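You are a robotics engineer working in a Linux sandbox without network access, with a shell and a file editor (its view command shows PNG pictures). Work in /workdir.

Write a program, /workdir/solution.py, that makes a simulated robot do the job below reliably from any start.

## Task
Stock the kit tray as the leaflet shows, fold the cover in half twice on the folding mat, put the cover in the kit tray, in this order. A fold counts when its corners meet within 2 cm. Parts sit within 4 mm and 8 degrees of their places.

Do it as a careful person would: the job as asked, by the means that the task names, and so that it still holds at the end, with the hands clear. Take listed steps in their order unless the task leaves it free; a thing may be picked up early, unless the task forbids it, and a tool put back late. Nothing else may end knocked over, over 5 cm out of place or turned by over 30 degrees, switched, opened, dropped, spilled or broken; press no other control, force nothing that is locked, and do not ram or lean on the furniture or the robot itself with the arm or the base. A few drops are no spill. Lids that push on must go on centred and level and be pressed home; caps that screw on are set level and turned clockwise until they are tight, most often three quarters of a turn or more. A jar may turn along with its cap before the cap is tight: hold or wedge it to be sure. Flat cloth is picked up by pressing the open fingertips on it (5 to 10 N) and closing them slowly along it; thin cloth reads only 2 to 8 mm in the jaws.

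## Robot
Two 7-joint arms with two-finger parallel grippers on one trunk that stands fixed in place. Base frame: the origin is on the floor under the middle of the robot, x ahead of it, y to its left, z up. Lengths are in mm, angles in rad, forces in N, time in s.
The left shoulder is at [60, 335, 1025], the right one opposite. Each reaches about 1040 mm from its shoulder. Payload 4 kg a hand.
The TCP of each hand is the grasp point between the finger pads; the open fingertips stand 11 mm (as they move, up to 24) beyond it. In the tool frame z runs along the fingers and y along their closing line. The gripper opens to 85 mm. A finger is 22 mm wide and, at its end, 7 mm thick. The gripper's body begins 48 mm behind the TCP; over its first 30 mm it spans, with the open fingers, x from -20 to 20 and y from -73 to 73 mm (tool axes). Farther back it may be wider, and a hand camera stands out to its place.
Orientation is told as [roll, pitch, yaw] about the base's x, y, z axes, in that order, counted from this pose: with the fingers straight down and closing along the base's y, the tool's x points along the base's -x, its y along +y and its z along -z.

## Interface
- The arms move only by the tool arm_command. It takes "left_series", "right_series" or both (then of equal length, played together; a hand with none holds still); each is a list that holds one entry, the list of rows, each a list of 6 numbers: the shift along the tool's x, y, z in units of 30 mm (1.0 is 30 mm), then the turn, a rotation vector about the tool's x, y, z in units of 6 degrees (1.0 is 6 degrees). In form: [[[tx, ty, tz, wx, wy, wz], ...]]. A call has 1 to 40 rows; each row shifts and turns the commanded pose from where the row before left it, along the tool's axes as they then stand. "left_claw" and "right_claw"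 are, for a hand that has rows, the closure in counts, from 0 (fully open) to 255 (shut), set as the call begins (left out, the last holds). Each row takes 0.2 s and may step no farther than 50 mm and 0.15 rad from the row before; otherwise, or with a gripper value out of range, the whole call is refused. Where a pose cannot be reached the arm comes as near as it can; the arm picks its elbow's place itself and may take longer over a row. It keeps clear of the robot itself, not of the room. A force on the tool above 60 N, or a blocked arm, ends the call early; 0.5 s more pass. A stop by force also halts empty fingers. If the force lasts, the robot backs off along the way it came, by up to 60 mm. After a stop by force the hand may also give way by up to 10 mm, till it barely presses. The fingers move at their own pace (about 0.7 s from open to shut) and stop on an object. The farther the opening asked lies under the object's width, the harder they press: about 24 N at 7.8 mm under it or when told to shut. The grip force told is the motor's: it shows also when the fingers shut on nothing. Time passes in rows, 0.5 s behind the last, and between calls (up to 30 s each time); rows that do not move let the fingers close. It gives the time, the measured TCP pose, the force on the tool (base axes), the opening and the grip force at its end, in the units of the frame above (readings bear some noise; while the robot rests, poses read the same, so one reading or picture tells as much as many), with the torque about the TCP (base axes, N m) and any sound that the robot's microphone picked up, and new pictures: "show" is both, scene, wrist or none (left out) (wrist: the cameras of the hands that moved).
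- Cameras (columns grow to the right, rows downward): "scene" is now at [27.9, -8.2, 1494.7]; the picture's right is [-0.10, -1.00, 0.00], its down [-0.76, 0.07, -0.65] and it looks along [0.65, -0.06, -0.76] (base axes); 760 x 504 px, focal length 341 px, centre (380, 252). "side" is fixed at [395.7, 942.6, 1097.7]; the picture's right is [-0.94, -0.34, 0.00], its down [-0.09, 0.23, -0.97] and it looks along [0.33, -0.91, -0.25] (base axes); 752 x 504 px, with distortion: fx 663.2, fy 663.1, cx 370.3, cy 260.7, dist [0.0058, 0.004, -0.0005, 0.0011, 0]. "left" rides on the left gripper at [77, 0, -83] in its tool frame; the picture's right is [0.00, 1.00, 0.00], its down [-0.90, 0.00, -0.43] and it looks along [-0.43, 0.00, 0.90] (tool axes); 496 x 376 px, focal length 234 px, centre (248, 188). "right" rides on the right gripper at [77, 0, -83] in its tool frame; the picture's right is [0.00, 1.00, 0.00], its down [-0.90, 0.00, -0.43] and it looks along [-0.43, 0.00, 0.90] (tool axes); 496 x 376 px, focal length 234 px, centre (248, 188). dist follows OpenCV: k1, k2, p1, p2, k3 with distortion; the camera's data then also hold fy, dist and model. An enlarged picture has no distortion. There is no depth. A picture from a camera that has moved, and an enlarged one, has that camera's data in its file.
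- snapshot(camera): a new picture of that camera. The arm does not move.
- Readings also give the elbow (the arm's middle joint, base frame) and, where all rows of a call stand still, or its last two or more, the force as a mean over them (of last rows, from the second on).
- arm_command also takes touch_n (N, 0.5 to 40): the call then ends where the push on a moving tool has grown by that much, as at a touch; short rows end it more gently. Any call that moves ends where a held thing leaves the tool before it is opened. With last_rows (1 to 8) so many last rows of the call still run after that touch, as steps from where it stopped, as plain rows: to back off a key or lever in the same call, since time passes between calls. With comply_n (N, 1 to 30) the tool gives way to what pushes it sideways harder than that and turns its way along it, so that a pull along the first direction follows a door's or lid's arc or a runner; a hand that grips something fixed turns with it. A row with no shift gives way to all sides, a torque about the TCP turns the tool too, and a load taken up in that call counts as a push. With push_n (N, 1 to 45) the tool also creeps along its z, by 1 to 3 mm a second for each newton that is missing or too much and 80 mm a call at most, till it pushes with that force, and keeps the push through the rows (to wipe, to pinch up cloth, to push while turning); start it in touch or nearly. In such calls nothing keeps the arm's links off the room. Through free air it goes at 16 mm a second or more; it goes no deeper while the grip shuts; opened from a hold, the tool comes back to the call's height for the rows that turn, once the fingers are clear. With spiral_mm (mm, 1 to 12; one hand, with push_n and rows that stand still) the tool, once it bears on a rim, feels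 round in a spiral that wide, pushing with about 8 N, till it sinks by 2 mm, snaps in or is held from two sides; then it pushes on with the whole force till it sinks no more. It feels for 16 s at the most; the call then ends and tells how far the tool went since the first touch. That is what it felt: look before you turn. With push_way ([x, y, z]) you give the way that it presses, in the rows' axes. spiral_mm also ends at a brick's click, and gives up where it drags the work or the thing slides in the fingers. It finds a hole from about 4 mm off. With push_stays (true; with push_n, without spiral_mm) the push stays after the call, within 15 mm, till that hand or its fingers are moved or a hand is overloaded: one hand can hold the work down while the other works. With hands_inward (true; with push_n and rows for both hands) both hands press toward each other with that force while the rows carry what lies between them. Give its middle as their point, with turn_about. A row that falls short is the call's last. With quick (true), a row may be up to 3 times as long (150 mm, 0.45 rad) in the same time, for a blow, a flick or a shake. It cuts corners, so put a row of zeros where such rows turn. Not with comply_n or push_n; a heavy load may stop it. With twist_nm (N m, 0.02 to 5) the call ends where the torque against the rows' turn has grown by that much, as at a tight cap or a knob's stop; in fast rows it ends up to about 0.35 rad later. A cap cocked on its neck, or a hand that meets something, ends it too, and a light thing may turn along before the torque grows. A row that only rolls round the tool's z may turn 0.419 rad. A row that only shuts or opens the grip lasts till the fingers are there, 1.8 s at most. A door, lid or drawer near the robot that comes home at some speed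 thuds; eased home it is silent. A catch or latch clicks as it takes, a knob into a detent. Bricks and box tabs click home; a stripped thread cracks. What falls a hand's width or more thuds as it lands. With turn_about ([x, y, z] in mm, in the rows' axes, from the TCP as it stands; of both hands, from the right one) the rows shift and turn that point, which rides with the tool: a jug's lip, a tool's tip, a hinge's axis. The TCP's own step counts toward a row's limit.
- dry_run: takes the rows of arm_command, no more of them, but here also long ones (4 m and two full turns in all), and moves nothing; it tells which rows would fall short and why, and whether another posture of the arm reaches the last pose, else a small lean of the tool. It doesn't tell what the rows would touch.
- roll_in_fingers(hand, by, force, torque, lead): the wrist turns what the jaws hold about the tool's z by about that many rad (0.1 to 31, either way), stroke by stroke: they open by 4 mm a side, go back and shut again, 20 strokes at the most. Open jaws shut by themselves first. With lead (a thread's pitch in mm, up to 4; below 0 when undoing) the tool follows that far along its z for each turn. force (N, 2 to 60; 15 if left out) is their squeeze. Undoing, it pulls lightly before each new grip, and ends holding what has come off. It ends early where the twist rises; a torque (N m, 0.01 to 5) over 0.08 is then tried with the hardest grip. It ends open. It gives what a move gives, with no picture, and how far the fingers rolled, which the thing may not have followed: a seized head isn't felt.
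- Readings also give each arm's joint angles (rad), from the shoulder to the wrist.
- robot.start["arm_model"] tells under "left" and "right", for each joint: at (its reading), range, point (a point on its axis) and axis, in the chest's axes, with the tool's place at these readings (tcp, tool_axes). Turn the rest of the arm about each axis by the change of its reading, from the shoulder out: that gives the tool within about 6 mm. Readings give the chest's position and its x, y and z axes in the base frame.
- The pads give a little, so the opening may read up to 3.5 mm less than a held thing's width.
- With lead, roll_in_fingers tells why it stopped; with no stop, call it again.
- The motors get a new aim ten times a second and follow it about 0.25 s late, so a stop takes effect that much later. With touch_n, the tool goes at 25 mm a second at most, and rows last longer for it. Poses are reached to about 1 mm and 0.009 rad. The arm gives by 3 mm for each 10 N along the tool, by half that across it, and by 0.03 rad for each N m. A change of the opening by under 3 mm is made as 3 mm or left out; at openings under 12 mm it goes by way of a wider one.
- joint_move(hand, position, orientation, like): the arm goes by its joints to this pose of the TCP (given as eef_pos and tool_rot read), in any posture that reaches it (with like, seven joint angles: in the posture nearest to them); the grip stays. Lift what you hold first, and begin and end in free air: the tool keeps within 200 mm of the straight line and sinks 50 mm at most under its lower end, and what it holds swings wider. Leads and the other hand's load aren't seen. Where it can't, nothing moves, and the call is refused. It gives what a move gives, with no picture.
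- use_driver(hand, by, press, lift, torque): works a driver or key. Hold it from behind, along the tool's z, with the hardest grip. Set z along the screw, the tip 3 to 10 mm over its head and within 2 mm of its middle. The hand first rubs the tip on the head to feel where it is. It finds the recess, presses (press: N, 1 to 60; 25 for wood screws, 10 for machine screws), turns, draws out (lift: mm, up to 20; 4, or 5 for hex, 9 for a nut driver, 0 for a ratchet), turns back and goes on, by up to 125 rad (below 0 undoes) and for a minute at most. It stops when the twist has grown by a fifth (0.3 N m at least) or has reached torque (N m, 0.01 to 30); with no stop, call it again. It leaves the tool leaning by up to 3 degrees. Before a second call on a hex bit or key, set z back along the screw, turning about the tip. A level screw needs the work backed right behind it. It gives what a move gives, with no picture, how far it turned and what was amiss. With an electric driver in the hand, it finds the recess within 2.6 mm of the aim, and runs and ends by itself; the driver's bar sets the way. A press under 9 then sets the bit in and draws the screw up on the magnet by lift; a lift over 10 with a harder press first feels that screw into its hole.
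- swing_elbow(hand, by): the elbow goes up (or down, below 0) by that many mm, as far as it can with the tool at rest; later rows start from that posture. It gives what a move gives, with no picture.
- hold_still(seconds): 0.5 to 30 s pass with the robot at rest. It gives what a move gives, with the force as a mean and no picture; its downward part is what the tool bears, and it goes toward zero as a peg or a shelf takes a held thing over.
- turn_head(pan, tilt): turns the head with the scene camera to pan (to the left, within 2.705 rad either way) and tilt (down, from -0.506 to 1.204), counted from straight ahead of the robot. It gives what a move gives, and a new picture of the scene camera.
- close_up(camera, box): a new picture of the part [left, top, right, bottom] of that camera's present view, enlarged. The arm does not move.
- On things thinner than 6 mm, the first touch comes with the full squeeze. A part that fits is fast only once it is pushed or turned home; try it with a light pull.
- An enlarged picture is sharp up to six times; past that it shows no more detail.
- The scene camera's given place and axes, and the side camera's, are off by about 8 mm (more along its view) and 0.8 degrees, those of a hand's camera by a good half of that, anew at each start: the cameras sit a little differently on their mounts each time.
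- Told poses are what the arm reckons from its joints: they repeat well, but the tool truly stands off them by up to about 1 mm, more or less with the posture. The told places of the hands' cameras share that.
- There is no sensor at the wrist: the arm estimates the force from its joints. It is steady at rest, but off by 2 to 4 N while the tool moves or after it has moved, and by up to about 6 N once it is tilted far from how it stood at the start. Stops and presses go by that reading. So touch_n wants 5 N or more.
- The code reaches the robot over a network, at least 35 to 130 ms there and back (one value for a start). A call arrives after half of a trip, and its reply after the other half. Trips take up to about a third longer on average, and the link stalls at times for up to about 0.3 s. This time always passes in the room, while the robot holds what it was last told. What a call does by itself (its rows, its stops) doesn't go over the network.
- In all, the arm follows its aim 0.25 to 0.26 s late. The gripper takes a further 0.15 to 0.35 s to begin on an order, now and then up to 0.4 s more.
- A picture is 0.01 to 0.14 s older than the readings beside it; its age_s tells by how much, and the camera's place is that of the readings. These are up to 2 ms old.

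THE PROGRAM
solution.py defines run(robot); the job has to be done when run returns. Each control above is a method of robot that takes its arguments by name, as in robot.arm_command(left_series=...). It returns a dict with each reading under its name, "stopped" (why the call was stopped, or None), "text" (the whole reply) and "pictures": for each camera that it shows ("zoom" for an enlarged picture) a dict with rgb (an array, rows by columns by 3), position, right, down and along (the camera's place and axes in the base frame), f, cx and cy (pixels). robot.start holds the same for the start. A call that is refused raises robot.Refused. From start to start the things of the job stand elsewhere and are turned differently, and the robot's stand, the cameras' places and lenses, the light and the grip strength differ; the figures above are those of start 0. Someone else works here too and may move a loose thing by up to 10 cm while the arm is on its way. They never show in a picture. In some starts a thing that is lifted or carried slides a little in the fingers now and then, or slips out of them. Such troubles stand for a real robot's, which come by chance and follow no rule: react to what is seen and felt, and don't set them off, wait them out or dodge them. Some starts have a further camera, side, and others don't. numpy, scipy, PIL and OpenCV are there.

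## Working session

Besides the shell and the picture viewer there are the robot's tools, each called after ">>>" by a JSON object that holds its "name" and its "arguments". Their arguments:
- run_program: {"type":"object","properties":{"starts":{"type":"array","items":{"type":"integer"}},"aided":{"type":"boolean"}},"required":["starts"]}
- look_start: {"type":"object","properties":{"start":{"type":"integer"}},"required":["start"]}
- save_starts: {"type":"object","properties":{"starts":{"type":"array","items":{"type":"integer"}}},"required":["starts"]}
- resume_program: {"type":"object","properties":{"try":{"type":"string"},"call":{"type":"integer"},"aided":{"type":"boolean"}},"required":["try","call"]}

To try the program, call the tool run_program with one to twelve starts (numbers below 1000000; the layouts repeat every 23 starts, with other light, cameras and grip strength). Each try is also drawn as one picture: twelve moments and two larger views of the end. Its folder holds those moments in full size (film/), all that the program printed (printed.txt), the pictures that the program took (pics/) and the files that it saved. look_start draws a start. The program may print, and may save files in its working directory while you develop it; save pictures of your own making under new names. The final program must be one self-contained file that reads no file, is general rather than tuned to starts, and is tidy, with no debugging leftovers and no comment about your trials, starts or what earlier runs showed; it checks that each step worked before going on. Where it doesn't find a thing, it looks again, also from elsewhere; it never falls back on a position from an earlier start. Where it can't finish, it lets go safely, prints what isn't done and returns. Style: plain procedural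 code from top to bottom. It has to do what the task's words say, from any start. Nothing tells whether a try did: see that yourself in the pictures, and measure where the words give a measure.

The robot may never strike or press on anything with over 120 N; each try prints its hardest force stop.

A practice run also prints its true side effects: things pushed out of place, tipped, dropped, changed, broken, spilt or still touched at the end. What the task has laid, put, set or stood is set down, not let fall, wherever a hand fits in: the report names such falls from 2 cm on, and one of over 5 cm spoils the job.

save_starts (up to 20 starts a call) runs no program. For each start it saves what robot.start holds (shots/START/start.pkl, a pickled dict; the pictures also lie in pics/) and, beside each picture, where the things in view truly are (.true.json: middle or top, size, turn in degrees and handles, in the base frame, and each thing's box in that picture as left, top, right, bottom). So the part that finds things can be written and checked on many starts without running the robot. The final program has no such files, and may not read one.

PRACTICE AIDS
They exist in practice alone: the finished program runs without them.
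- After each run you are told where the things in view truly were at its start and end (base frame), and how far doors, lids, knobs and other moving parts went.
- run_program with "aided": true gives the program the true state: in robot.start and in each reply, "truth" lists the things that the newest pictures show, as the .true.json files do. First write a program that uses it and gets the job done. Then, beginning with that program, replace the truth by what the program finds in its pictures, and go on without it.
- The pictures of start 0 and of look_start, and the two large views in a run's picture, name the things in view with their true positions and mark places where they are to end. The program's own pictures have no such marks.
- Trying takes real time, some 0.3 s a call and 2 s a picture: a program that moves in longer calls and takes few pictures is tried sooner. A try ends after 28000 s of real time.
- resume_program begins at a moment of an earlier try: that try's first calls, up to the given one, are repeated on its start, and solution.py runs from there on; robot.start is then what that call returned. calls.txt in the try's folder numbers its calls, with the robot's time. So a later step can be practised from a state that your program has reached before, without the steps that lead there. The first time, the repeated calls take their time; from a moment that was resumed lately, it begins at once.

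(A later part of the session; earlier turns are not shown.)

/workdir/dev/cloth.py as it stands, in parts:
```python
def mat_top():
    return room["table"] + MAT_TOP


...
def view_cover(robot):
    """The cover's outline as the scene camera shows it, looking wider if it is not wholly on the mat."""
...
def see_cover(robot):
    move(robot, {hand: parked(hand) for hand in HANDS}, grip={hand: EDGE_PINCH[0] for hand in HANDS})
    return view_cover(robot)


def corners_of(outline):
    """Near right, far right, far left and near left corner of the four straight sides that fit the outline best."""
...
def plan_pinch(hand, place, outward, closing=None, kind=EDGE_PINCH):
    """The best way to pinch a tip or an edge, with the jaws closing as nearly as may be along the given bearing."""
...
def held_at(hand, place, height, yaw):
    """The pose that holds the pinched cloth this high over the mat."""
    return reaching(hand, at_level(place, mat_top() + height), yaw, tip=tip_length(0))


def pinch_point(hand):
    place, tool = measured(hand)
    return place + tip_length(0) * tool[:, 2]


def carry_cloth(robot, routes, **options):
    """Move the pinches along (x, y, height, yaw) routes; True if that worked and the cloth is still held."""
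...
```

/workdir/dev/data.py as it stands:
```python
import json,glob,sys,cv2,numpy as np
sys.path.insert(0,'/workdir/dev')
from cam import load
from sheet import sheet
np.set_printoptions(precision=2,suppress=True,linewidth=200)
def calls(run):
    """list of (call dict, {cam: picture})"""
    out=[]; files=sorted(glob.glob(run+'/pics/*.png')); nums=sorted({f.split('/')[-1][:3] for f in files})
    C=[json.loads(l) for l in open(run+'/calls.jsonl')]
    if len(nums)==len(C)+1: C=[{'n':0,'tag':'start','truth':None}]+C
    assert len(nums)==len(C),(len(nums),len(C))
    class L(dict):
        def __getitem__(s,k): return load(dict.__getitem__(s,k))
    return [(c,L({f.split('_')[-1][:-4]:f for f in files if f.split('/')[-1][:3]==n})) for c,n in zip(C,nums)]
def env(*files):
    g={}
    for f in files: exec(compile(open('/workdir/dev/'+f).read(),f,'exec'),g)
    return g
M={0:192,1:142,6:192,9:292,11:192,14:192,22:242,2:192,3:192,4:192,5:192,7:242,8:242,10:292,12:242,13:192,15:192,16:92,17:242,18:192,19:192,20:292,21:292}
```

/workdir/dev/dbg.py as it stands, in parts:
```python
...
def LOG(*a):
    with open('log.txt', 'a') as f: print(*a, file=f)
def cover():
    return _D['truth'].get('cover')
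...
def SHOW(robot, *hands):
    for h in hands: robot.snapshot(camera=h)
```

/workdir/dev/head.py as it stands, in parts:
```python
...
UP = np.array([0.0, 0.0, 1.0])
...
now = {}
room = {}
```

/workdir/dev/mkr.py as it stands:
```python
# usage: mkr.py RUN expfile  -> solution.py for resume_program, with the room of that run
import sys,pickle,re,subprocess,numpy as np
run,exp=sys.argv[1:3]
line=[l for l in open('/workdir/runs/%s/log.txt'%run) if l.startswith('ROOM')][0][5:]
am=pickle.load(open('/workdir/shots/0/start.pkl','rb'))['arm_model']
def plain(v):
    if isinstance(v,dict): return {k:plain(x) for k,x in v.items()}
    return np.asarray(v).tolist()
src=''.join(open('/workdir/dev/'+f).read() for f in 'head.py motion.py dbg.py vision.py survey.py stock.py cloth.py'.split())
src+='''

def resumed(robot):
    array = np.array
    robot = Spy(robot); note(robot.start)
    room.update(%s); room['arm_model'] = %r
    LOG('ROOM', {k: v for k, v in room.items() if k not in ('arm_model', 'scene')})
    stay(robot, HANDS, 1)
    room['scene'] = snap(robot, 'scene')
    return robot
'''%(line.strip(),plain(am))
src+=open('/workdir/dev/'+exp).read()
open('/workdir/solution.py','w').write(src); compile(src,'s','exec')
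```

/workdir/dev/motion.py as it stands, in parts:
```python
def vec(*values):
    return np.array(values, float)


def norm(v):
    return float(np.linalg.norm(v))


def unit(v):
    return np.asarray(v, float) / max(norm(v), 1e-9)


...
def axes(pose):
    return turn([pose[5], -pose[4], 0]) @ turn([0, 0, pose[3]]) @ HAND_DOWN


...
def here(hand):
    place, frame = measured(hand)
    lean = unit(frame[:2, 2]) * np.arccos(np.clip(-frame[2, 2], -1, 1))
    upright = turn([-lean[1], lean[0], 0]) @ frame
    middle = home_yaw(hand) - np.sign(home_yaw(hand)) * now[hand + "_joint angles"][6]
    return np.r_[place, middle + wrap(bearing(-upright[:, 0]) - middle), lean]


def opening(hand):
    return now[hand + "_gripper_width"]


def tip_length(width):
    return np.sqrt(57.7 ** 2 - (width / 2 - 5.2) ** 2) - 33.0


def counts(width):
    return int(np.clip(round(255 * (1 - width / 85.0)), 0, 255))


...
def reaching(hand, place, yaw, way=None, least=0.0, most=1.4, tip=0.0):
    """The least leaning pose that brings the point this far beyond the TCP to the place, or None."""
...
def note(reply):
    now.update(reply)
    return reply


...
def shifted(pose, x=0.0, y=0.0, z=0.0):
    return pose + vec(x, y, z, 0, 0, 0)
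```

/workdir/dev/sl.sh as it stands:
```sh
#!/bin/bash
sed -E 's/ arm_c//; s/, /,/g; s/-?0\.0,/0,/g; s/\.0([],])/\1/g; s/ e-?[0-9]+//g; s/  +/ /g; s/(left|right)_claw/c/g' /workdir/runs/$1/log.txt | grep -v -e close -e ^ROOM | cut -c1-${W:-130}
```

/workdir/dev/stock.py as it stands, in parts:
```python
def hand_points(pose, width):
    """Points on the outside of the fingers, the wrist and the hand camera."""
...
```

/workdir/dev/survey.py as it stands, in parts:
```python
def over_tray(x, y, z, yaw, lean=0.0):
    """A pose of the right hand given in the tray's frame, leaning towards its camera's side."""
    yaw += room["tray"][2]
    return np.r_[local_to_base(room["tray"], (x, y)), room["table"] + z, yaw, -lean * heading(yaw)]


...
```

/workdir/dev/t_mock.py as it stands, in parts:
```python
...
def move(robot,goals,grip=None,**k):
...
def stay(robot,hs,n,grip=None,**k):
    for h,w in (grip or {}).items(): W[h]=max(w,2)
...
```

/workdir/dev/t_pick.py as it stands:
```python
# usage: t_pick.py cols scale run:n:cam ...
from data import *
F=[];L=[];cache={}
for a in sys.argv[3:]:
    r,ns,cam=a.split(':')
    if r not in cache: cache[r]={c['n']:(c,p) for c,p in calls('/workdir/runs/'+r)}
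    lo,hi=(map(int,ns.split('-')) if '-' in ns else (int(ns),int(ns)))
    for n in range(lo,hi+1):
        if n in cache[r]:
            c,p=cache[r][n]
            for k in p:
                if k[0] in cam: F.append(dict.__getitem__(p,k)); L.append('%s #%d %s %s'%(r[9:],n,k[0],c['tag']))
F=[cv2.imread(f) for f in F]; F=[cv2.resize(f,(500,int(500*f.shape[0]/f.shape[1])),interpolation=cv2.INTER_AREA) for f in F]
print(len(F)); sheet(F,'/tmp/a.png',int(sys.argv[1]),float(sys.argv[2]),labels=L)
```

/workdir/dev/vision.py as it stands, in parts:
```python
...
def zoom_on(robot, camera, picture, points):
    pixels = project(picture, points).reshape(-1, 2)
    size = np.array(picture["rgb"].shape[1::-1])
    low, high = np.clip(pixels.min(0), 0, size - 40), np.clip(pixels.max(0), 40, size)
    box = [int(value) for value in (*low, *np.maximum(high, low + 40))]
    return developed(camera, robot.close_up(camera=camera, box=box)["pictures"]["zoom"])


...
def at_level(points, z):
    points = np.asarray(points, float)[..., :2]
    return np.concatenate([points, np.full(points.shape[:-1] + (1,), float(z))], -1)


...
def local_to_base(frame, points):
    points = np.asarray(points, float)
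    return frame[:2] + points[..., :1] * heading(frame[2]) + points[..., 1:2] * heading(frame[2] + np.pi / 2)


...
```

View /tmp/a.png

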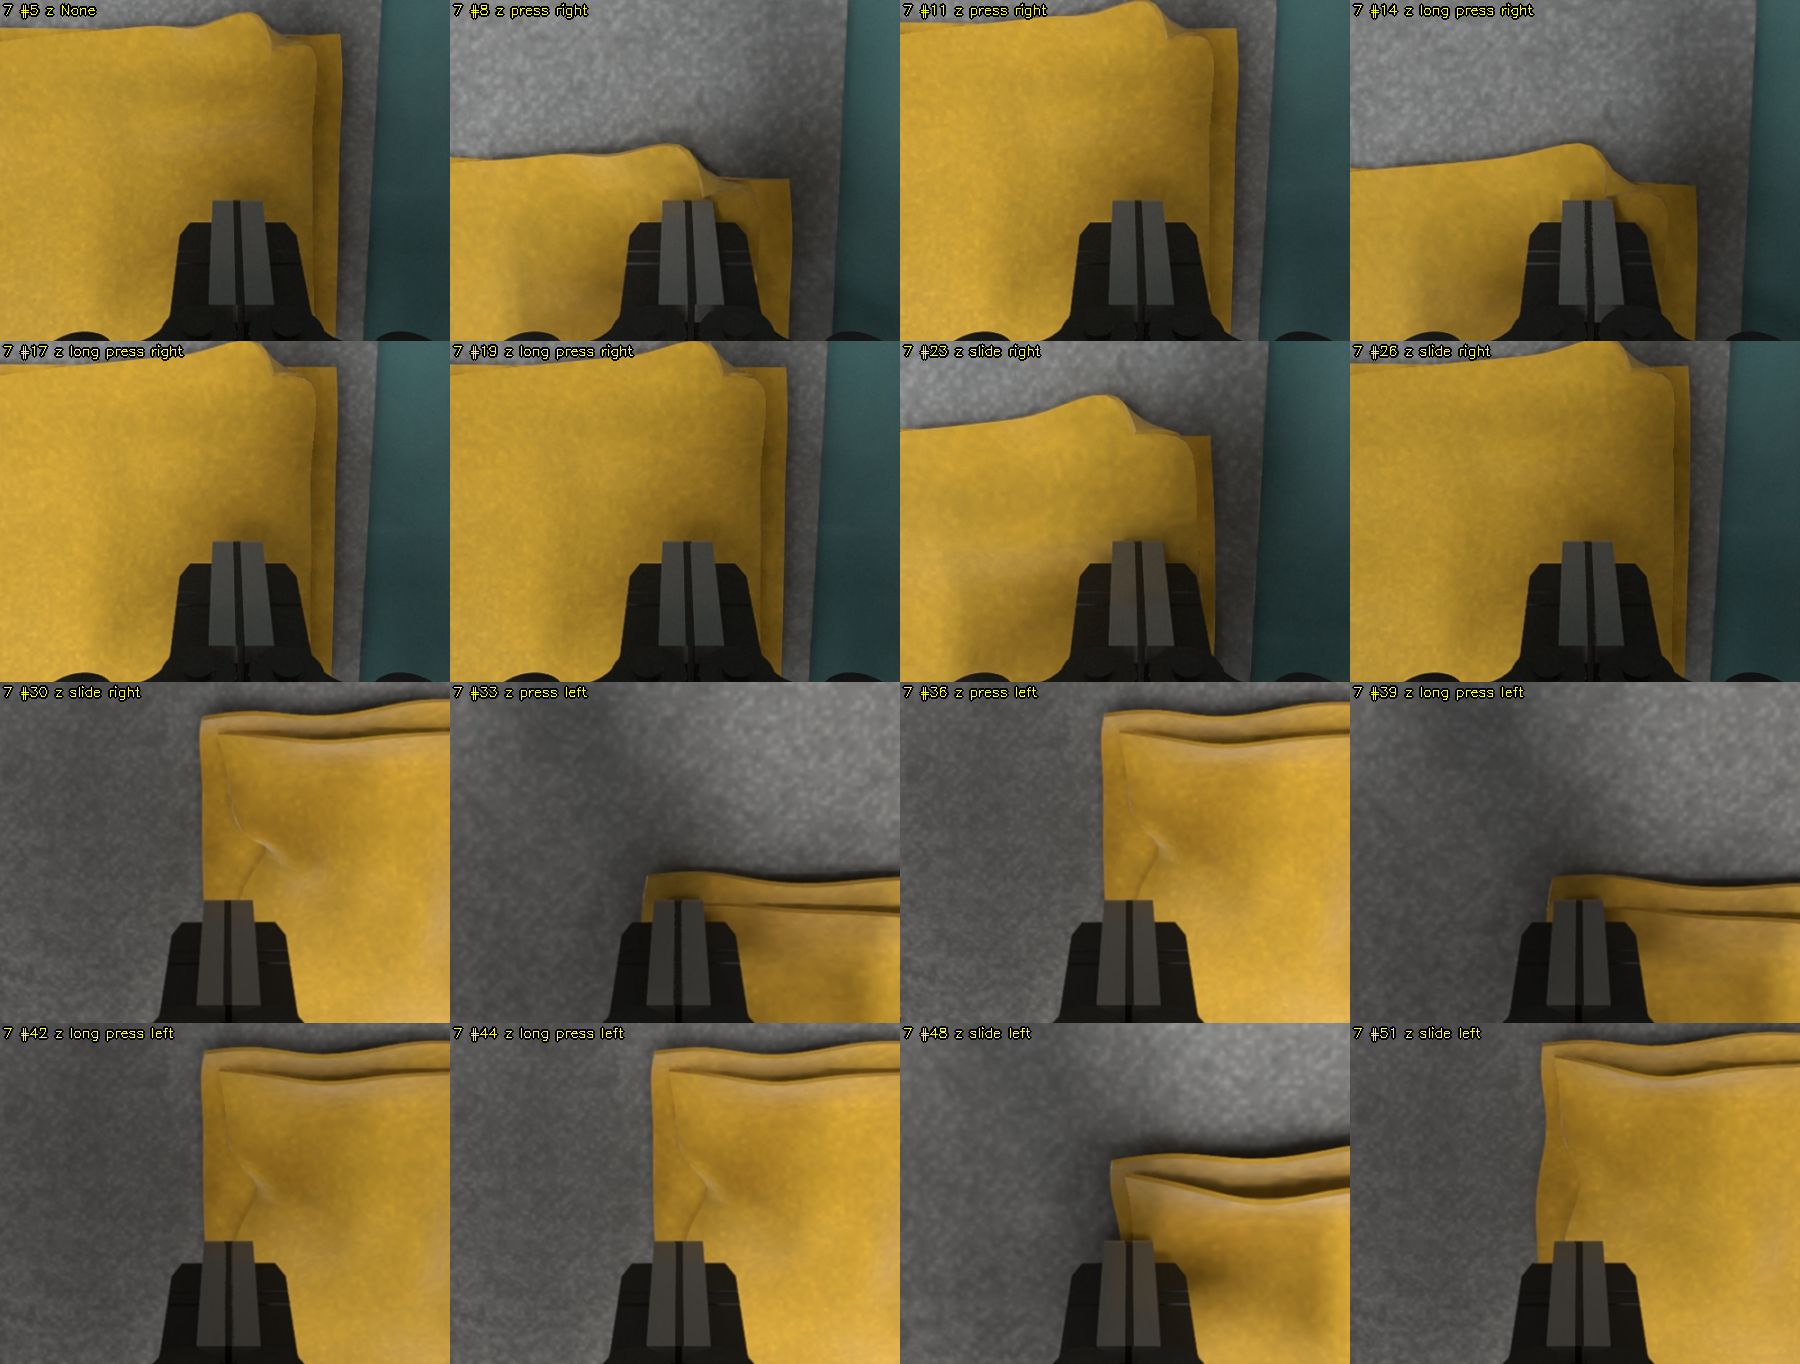

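```bash
cd /workdir
cat > dev/x3.py <<'E'

STROKE = 36
def C(robot, tag, *cams):
    for c in cams:
        if c == 'z':
            p = pinch_point('left')
            zoom_on(robot, 'scene', room['scene'], [[620, p[1] - 250, 742], [620, p[1] + 250, 742], [900, p[1], max(p[2], 800)]])
        else: SHOW(robot, c)
    LOG('C', tag, round(opening('left'), 1), cover()['own_corners'])

def run(robot):
    robot = resumed(robot)
    c = corners_of(view_cover(robot)); mid = c.mean(0); hand = 'left'; jaws = 60
    pose = reaching(hand, at_level(mid, mat_top() + 80), np.pi, vec(1, 0), tip=tip_length(jaws))
    pose = shifted(pose, z=11 * np.sin(norm(pose[4:])) - 80)
    move(robot, {hand: [shifted(pose, z=90), shifted(pose, z=30), shifted(pose, z=9)], 'right': reaching('right', vec(560, mid[1] - 130, 900), -np.pi + 0.5, least=0.8)}, grip={hand: jaws})
    press = dict(push_n=float(9 + np.clip(now[hand + "_force"][2], -2, 4)), push_way=(axes(pose).T @ -UP).tolist())
    stay(robot, [hand], 7, **press)
    for w in (45, 30, 15, 0):
        stay(robot, [hand], 2, grip={hand: w}, **press)
    stay(robot, [hand], 2, **press)
    C(robot, 'pinched', 'left', 'right')
    x, y = pinch_point(hand)[:2]; yaw = np.pi
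    carry_cloth(robot, {hand: [(x, y, 100, yaw)]}, step=20, rest=1); C(robot, 'half', 'right')
    carry_cloth(robot, {hand: [(x, y, 230, yaw)]}, step=20, rest=3); C(robot, 'up', 'right', 'z')
    carry_cloth(robot, {hand: [(x, y - 100, 220, yaw), (x, y - 90, 185, yaw), (x, y - 30, 140, yaw)]}, step=15); C(robot, 'touch', 'right')
    carry_cloth(robot, {hand: [(x, y + 60, 70, yaw), (x, y + 150, 20, yaw)]}, step=15); C(robot, 'laid', 'right', 'z')
    stay(robot, [hand], 3, grip={hand: 40})
    carry_cloth(robot, {hand: [(x, y + 150, 100, yaw)]}); C(robot, 'free', 'left', 'right')
    see_cover(robot)
E
python dev/mkr.py 011_start7 x3.py
```

```text
(no output)
```

>>> {"name": "resume_program", "arguments": {"try": "011_start7", "call": 102, "aided": true}}

```text
start 7: the program ran to its end; ended at 200 s after 28 calls; force stops 0; side effects: none; picture: runs/014_start7/film.png
truly, at the start (base frame, mm): thread spool middle [624.0, -535.0, 773.0], turned 140.0 degrees; webbing coil middle [547.0, -82.0, 752.0], turned 168.0 degrees; piping reel middle [730.0, -52.0, 752.0], turned 36.0 degrees; webbing coil middle [549.0, -569.0, 752.0], turned 12.0 degrees; piping reel middle [559.0, -190.0, 752.0], turned 18.0 degrees; tack box middle [526.0, -433.0, 762.0], turned -82.0 degrees; cover middle [698.0, 254.0, 765.0], its own corners [[785.0, 289.0, 743.0], [751.0, 159.0, 743.0], [726.0, 219.0, 788.0], [634.0, 323.0, 743.0]], 21% lying open; kit tray top [818.0, -298.0, 744.0], turned -90.0 degrees
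truly, at the end (base frame, mm): thread spool middle [624.0, -535.0, 773.0], turned 140.0 degrees; webbing coil middle [547.0, -82.0, 752.0], turned 168.0 degrees; piping reel middle [730.0, -52.0, 752.0], turned 36.0 degrees; webbing coil middle [549.0, -569.0, 752.0], turned 12.0 degrees; piping reel middle [559.0, -190.0, 752.0], turned 18.0 degrees; tack box middle [526.0, -433.0, 762.0], turned -82.0 degrees; cover middle [765.0, 256.0, 761.0], its own corners [[757.0, 86.0, 743.0], [790.0, 314.0, 743.0], [833.0, 196.0, 749.0], [811.0, 181.0, 758.0]], 24% lying open; folding mat top [718.0, 242.0, 742.0], turned -90.0 degrees; kit tray top [818.0, -298.0, 744.0], turned -90.0 degrees; kit tray middle [778.0, -298.0, 765.0], turned -90.0 degrees
```

```bash
cd /workdir; dev/sl.sh 014_start7 | grep -E '^(==|C|#.*push|   !)' ; cd dev; python t_pick.py 4 0.9 014_start7:3-70:lrz
```

```text
#5 169.5 7 push_n=9.1 |l [772.2,208,763.4] r[0,0.05,3.14] F[-1.8,0.9,8.4] w60.4
#6 171.1 2 push_n=9.1 c=120 |l [773.5,206.5,766.4] r[0,0.05,3.14] F[0.9,-1.3,9.6] w44.8
#7 173.0 2 push_n=9.1 c=165 |l [773.8,206.6,768.2] r[0,0.05,3.14] F[0.8,-1.3,9.1] w30.4
#8 174.6 2 push_n=9.1 c=210 |l [773.6,206,769.1] r[0,0.05,3.14] F[1,-1,9.1] w14.4
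#9 180.4 2 push_n=9.1 c=255 |l [773.6,205.1,768.9] r[0,0.05,3.14] F[1.1,-2,8.9] w2.9
#10 181.4 2 push_n=9.1 |l [773.6,205.1,768.9] r[0,0.05,3.14] F[1.1,-2.2,8.8] w2.9
C pinched 2.9 [[857,5,750],[852,416,756],[858,382,755],[851,49,758]]
C half 2.9 [[856,5,751],[850,415,757],[865,334,749],[845,94,756]]
C up 2.9 [[802,70,750],[857,342,743],[846,184,799],[763,200,792]]
C touch 2.9 [[803,72,748],[815,280,743],[837,123,743],[794,96,743]]
C laid 2.9 [[757,86,743],[790,314,743],[833,196,748],[810,184,762]]
C free 39.5 [[757,86,743],[790,314,743],[833,196,749],[811,181,758]]
12
```

View /tmp/a.png

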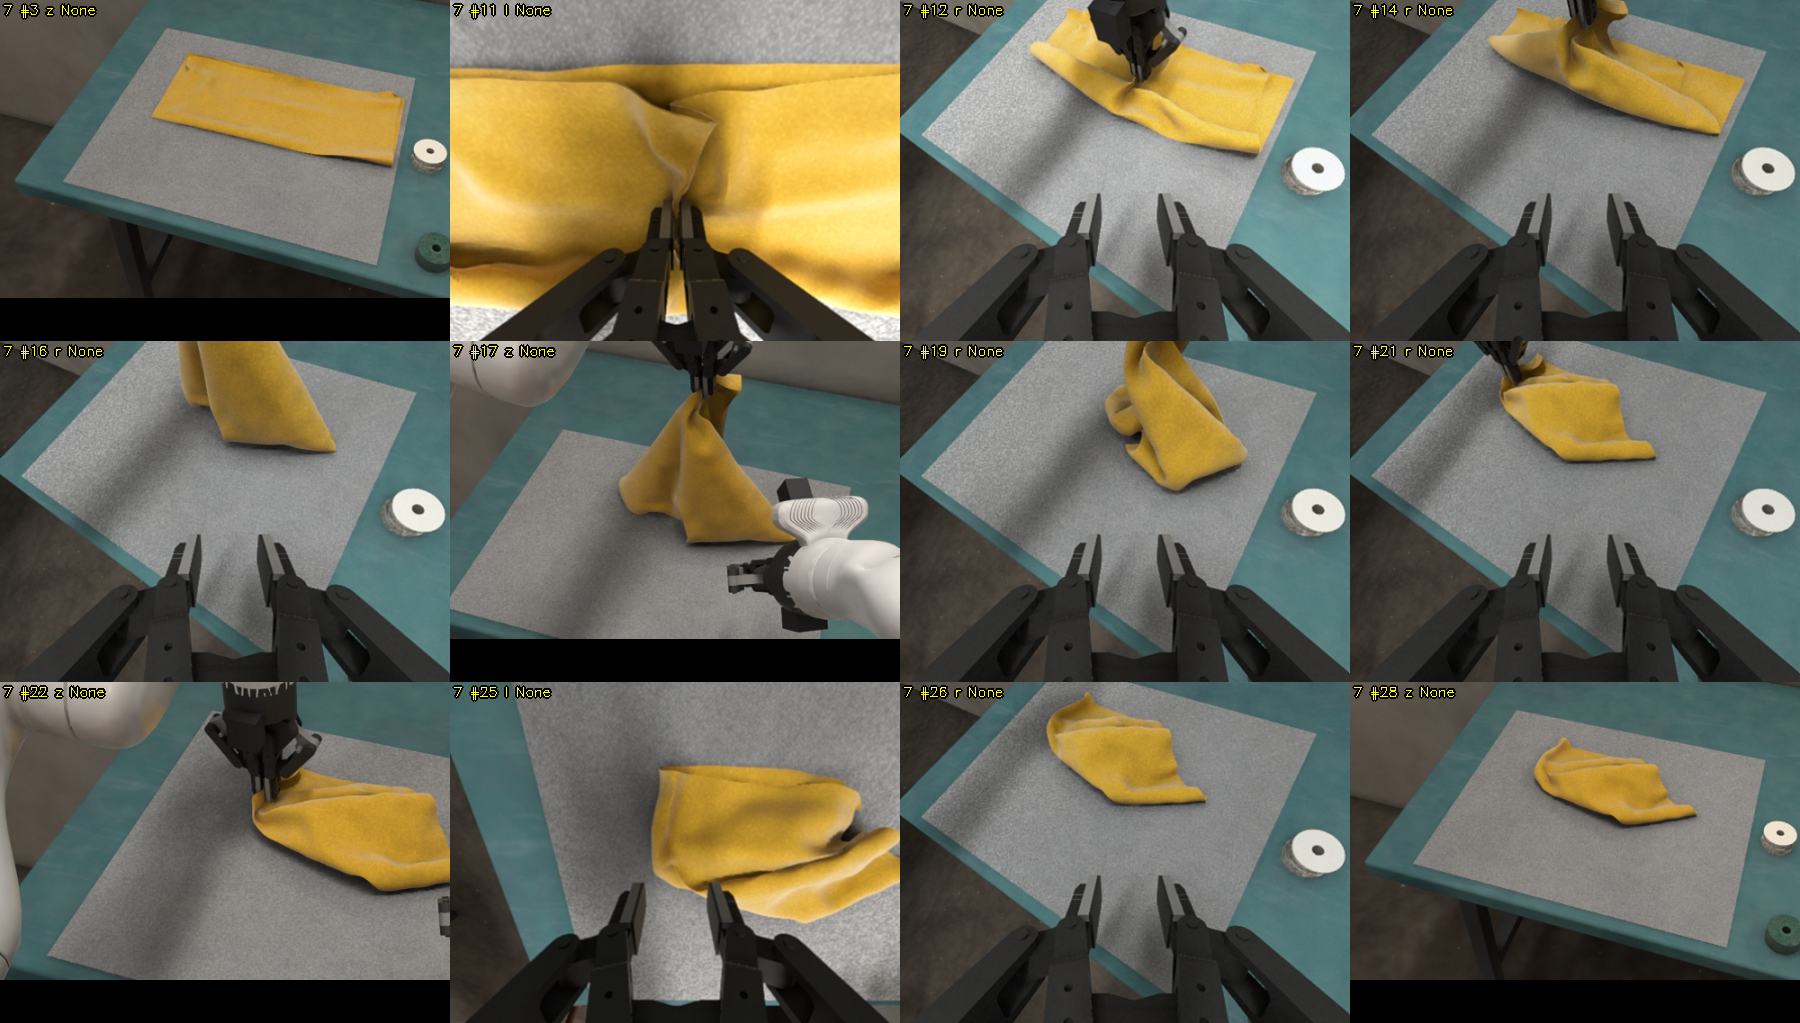

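```bash
cd /workdir
cat > dev/xc.py <<'E'

STROKE = 36
def C(robot, tag, *cams):
    for c in cams:
        if c == 'z':
            zoom_on(robot, 'scene', room['scene'], at_level([room['mat'][:2] + d for d in ((-220, -260), (-220, 260), (220, 260), (220, -260))], 742))
        else: SHOW(robot, c)
    if not cams: robot.close_up(camera='left', box=[200, 150, 240, 190])
    o = np.array(cover()['own_corners'])
    D = np.linalg.norm(o[:, None] - o, axis=-1)[np.triu_indices(4, 1)]
    LOG('C', tag, round(opening('left'), 1), round(opening('right'), 1), o.astype(int).tolist(), np.sort(D).astype(int).tolist())

def sweep(robot, hand, place, outward, bite, push=9, gap=6, tilt=0.05, steps=4):
    jaws = bite + gap
    pose = plan_pinch(hand, place, outward, kind=(jaws, bite - jaws / 2))['pose'].copy()
    tip = pose[:3] + tip_length(jaws) * axes(pose)[:, 2]
    pose[4:] -= tilt * outward
    pose[:3] = tip - tip_length(jaws) * axes(pose)[:, 2] + UP * tilt * jaws / 2
    move(robot, {hand: [shifted(pose, z=90), shifted(pose, z=30), shifted(pose, z=5 + jaws / 20)]}, grip={hand: jaws})
    press = dict(push_n=float(push + np.clip(now[hand + "_force"][2], -2, 4)), push_way=(axes(pose).T @ -UP).tolist())
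    stay(robot, [hand], 7, **press)
    for k in range(1, steps + 1):
        row = np.r_[axes(pose).T @ np.r_[-outward * jaws / 2 / steps, 0] / 30, 0, 0, 0].tolist()
        note(robot.arm_command(**{hand + '_series': [[row, [0.0] * 6]], hand + '_claw': counts(jaws * (1 - k / steps))}, **press))
    stay(robot, [hand], 2, **press)
E
cat dev/xc.py > dev/x4.py; cat >> dev/x4.py <<'E'

def run(robot):
    robot = resumed(robot)
    c = corners_of(view_cover(robot)); hand = 'left'; bite = 38
    right, left = c[[0, 3]] * 0.42 + c[[1, 2]] * 0.58
    way = unit(right - left)
    move(robot, {'right': reaching('right', vec(560, right[1] - 100, 900), -np.pi + 0.5, least=0.8)})
    sweep(robot, hand, left, -way, bite)
    C(robot, 'pinched', 'left')
    start, yaw = pinch_point(hand)[:2], here(hand)[3]; end = right - way * bite; shift = end - start
    LOG('C', left, right, start, end)
    arc = [(0.04, 0.1), (0.25, 0.33), (0.5, 0.45), (0.75, 0.33), (0.93, 0.12)]
    route = [(*start + shift * part, norm(shift) * rise, yaw) for part, rise in arc]
    carry_cloth(robot, {hand: route[:3]}, step=25); C(robot, 'top', 'right')
    carry_cloth(robot, {hand: route[3:]}, step=25); C(robot, 'over', 'right', 'left')
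    def skim(place, h):
        pose = held_at(hand, place, 15, yaw)
        return shifted(pose, z=mat_top() + h - hand_points(pose, 30)[:, 2].min())
    move(robot, {hand: skim(end, 12)}, step=10)
    stay(robot, [hand], 3, grip={hand: 30}); C(robot, 'open', 'right', 'left')
    move(robot, {hand: skim(end + way * (bite + 25), 12)}, step=8); C(robot, 'stroked', 'right', 'left')
    move(robot, {hand: skim(end + way * (bite + 25), 90)}); C(robot, 'up', 'right', 'left')
    o = see_cover(robot); C(robot, 'seen', 'z')
    c = corners_of(o); right, left = c[:2].mean(0), c[2:].mean(0); LOG('C', c.astype(int).tolist())
    hand = 'right'; way = unit(right - left)
    move(robot, {'left': reaching('left', vec(560, left[1] + 100, 900), np.pi - 0.7, least=0.8)})
    sweep(robot, hand, right, way, 45); C(robot, 'pinched', 'right')
    start, yaw = pinch_point(hand)[:2], here(hand)[3]
    carry_cloth(robot, {hand: [(*start, 30, yaw), (*start - way * 60, 130, yaw), (*start - way * 110, 230, yaw)]}, step=20, rest=2); C(robot, 'hang', 'left', 'z')
    carry_cloth(robot, {hand: [(*start - way * 230, 230, yaw), (*start - way * 230, 175, yaw), (*start - way * 160, 125, yaw), (*start - way * 60, 20, yaw)]}, step=15); C(robot, 'down', 'left')
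    stay(robot, [hand], 3, grip={hand: 60})
    carry_cloth(robot, {hand: [(*start - way * 60, 100, yaw)]}); C(robot, 'free', 'left', 'right')
    see_cover(robot)
E
python dev/mkr.py 011_start7 x4.py
```

```text
(no output)
```

>>> {"name": "resume_program", "arguments": {"try": "011_start7", "call": 102, "aided": true}}

```text
start 7: the program crashed; ended at 196 s after 30 calls; force stops 0; side effects: none; picture: runs/015_start7/film.png
truly, at the start (base frame, mm): thread spool middle [624.0, -535.0, 773.0], turned 140.0 degrees; webbing coil middle [547.0, -82.0, 752.0], turned 168.0 degrees; piping reel middle [730.0, -52.0, 752.0], turned 36.0 degrees; webbing coil middle [549.0, -569.0, 752.0], turned 12.0 degrees; piping reel middle [559.0, -190.0, 752.0], turned 18.0 degrees; tack box middle [526.0, -433.0, 762.0], turned -82.0 degrees; cover middle [698.0, 254.0, 765.0], its own corners [[785.0, 289.0, 743.0], [751.0, 159.0, 743.0], [726.0, 219.0, 788.0], [634.0, 323.0, 743.0]], 21% lying open; kit tray top [818.0, -298.0, 744.0], turned -90.0 degrees
truly, at the end (base frame, mm): thread spool middle [624.0, -535.0, 773.0], turned 140.0 degrees; webbing coil middle [547.0, -82.0, 752.0], turned 168.0 degrees; piping reel middle [730.0, -52.0, 752.0], turned 36.0 degrees; webbing coil middle [549.0, -569.0, 752.0], turned 12.0 degrees; piping reel middle [559.0, -190.0, 752.0], turned 18.0 degrees; tack box middle [526.0, -433.0, 762.0], turned -82.0 degrees; cover middle [773.0, 106.0, 747.0], its own corners [[859.0, 4.0, 745.0], [845.0, 10.0, 753.0], [847.0, 5.0, 752.0], [854.0, 21.0, 757.0]], 26% lying open; folding mat top [718.0, 242.0, 742.0], turned -90.0 degrees; kit tray top [818.0, -298.0, 744.0], turned -90.0 degrees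; kit tray middle [778.0, -298.0, 765.0], turned -90.0 degrees
Traceback (most recent call last):
  File "solution.py", line 1367, in run
    move(robot, {'left': reaching('left', vec(560, left[1] + 100, 900), np.pi - 0.7, least=0.8)})
    ~~~~^^^^^^^^^^^^^^^^^^^^^^^^^^^^^^^^^^^^^^^^^^^^^^^^^^^^^^^^^^^^^^^^^^^^^^^^^^^^^^^^^^^^^^^^^
  File "solution.py", line 186, in move
    changes = {hand: poses[min(leg, len(poses) - 1)] - paths[hand][-1] for hand, poses in goals.items()}
                     ~~~~~~~~~~~~~~~~~~~~~~~~~~~~~~~~^~~~~~~~~~~~~~~~~
TypeError: unsupported operand type(s) for -: 'NoneType' and 'float'
```

```bash
cd /workdir; dev/sl.sh 015_start7 | grep -E '^(==|C|   !)' ; cd dev; python t_pick.py 5 0.8 015_start7:4-90:lrz
```

```text
C pinched 7.6 35.5 [[858,4,748],[840,411,764],[845,406,772],[853,23,759]] [10,22,383,388,402,407]
C [789.13 415.7 ] [783.74 1.07] [793.86 379.73] [784.23 39.07]
C top 7.2 35.5 [[858,4,748],[832,234,911],[826,170,905],[853,23,759]] [22,64,208,230,260,283]
C over 7.2 35.5 [[858,4,748],[807,104,809],[837,40,808],[853,23,759]] [22,54,70,73,105,127]
C open 30.4 35.5 [[858,4,747],[805,78,789],[845,9,764],[853,22,759]] [16,21,22,79,83,100]
C stroked 30.4 35.5 [[859,4,745],[845,10,753],[847,5,752],[854,21,757]] [5,13,14,17,18,21]
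C up 30.4 35.5 [[859,4,745],[845,10,753],[847,5,752],[854,21,757]] [5,13,14,17,18,21]
C seen 36.5 35.5 [[859,4,745],[845,10,753],[847,5,752],[854,21,757]] [5,13,14,17,18,21]
C [[702,0],[864,2],[855,207],[672,207]]
12
```

View /tmp/a.png

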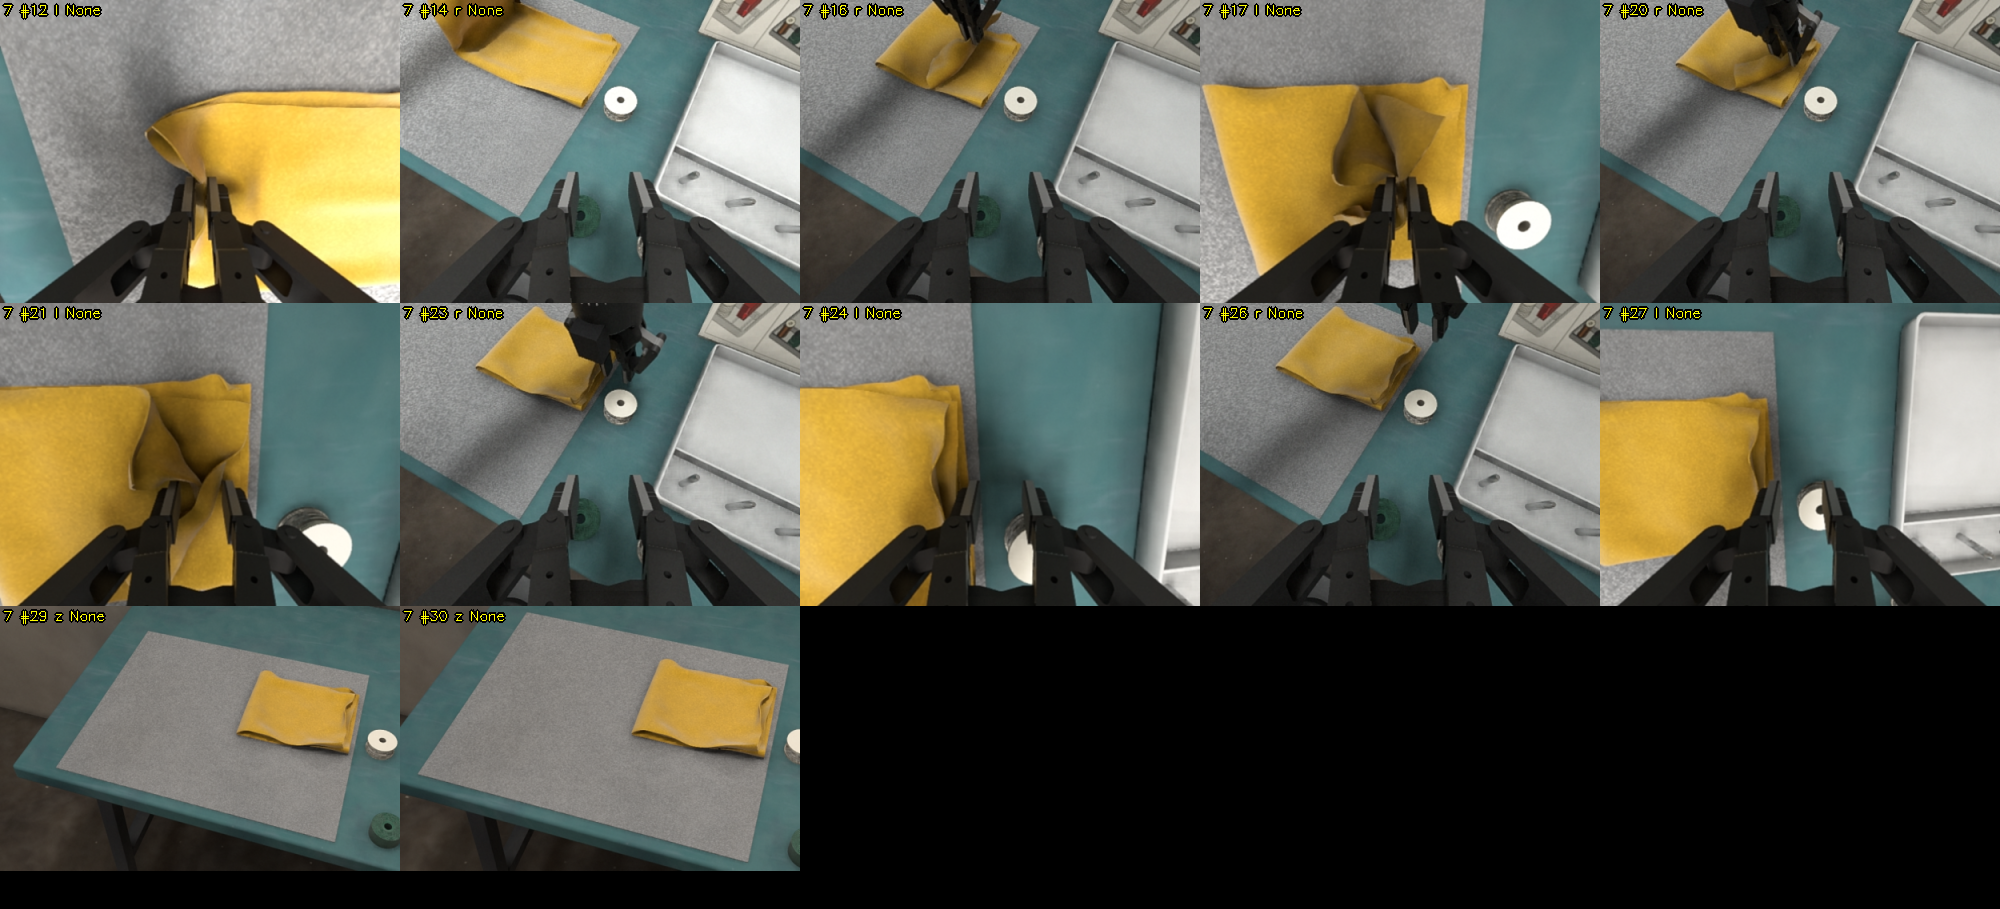

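```bash
cd /workdir
tail -2 runs/015_start7/calls.txt; cat dev/xc.py > dev/x5.py; cat >> dev/x5.py <<'E'

def run(robot):
    robot = resumed(robot)
    c = corners_of(view_cover(robot)); right, left = c[[0, 3]] * 0.45 + c[[1, 2]] * 0.55
    right[0], left[0] = [np.mean([c[[1, 2], 0].mean(), c[[0, 3], 0].min()]) + 8] * 2
    hand = 'right'; way = unit(right - left); bite = 45; L = norm(right - left) - bite
    move(robot, {'left': reaching('left', vec(640, left[1] + 150, 900), np.pi - 1.0, least=0.7)})
    sweep(robot, hand, right, way, bite); C(robot, 'pinched', 'right')
    start, yaw = pinch_point(hand)[:2], here(hand)[3]
    carry_cloth(robot, {hand: [(*start, 30, yaw), (*start - way * 45, 115, yaw)]}, step=20); C(robot, 'lift', 'left')
    carry_cloth(robot, {hand: [(*start - way * 90, L + 60, yaw)]}, step=20, rest=2); C(robot, 'hang', 'left', 'z')
    move(robot, {'left': reaching('left', vec(600, room['tray'][1] + 330, 900), np.pi - 0.9, least=0.7)})
    end = bite - norm(right - left) / 2
    route = [(*local_to_base(room["tray"], (48, end + dy)), height, yaw) for dy, height in
             ((L - 15, L + 70), (L - 15, L + 10), (L - 40, L - 25), (60, 80), (15, 35), (0, 14))]
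    carry_cloth(robot, {hand: route[:1]}, step=25, rest=2); C(robot, 'over', 'left')
    carry_cloth(robot, {hand: route[1:3]}, step=15); C(robot, 'touch', 'left')
    carry_cloth(robot, {hand: route[3:]}, step=15); C(robot, 'down', 'left')
    stay(robot, [hand], 3, grip={hand: 50}); C(robot, 'open', 'left', 'right')
    carry_cloth(robot, {hand: [(*route[-1][:2], 150, yaw)]}); C(robot, 'free', 'left', 'right')
    move(robot, {hand: over_tray(-120, 0, 300, -np.pi, 0.3)}, rest=2); C(robot, 'end', 'right')
E
python dev/mkr.py 011_start7 x5.py
```

```text
131 195.5 s close_up
132 195.7 s close_up
```

>>> {"name": "resume_program", "arguments": {"try": "015_start7", "call": 132, "aided": true}}

```text
start 7: the program ran to its end; ended at 235 s after 32 calls; force stops 0; side effects: none; picture: runs/016_start7/film.png
truly, at the start (base frame, mm): thread spool middle [624.0, -535.0, 773.0], turned 140.0 degrees; webbing coil middle [547.0, -82.0, 752.0], turned 168.0 degrees; piping reel middle [730.0, -52.0, 752.0], turned 36.0 degrees; webbing coil middle [549.0, -569.0, 752.0], turned 12.0 degrees; piping reel middle [559.0, -190.0, 752.0], turned 18.0 degrees; tack box middle [526.0, -433.0, 762.0], turned -82.0 degrees; cover middle [698.0, 254.0, 765.0], its own corners [[785.0, 289.0, 743.0], [751.0, 159.0, 743.0], [726.0, 219.0, 788.0], [634.0, 323.0, 743.0]], 21% lying open; kit tray top [818.0, -298.0, 744.0], turned -90.0 degrees
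truly, at the end (base frame, mm): thread spool middle [624.0, -535.0, 773.0], turned 140.0 degrees; webbing coil middle [547.0, -82.0, 752.0], turned 168.0 degrees; piping reel middle [730.0, -52.0, 752.0], turned 36.0 degrees; webbing coil middle [549.0, -569.0, 752.0], turned 12.0 degrees; piping reel middle [559.0, -190.0, 752.0], turned 18.0 degrees; tack box middle [526.0, -433.0, 762.0], turned -82.0 degrees; cover middle [812.0, -295.0, 753.0], its own corners [[866.0, -367.0, 745.0], [884.0, -389.0, 752.0], [882.0, -396.0, 749.0], [894.0, -361.0, 745.0]], 23% lying open; folding mat top [718.0, 242.0, 742.0], turned -90.0 degrees; kit tray top [818.0, -298.0, 744.0], turned -90.0 degrees; kit tray middle [778.0, -298.0, 765.0], turned -90.0 degrees
```

```bash
cd /workdir; dev/sl.sh 016_start7 | grep -E '^(==|C|   !)' ; cd dev; python t_pick.py 5 0.8 016_start7:4-90:lrz
```

```text
C pinched 36.5 8.4 [[846,5,744],[837,18,765],[832,8,751],[848,22,756]] [14,15,17,20,21,26]
C lift 36.5 5.5 [[811,45,826],[822,53,852],[821,47,856],[830,51,832]] [7,20,21,25,29,31]
C hang 36.5 5.5 [[807,91,946],[821,92,979],[819,88,981],[830,90,958]] [4,22,25,25,35,37]
C over 36.5 5.5 [[851,-260,961],[864,-249,991],[863,-254,994],[872,-256,969]] [5,22,24,26,34,35]
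C touch 36.5 5.5 [[853,-285,863],[865,-274,892],[864,-280,896],[874,-280,869]] [7,22,25,28,33,35]
C down 36.5 6.1 [[864,-366,746],[869,-385,758],[865,-391,749],[893,-361,745]] [11,23,25,29,36,41]
C open 36.5 50.0 [[866,-367,745],[884,-389,752],[882,-396,749],[894,-361,745]] [7,28,29,30,33,37]
C free 36.5 50.0 [[866,-367,745],[884,-389,752],[882,-396,749],[894,-361,745]] [7,28,29,30,33,37]
C end 36.5 50.0 [[866,-367,745],[884,-389,752],[882,-396,749],[894,-361,745]] [7,28,29,30,33,37]
12
```

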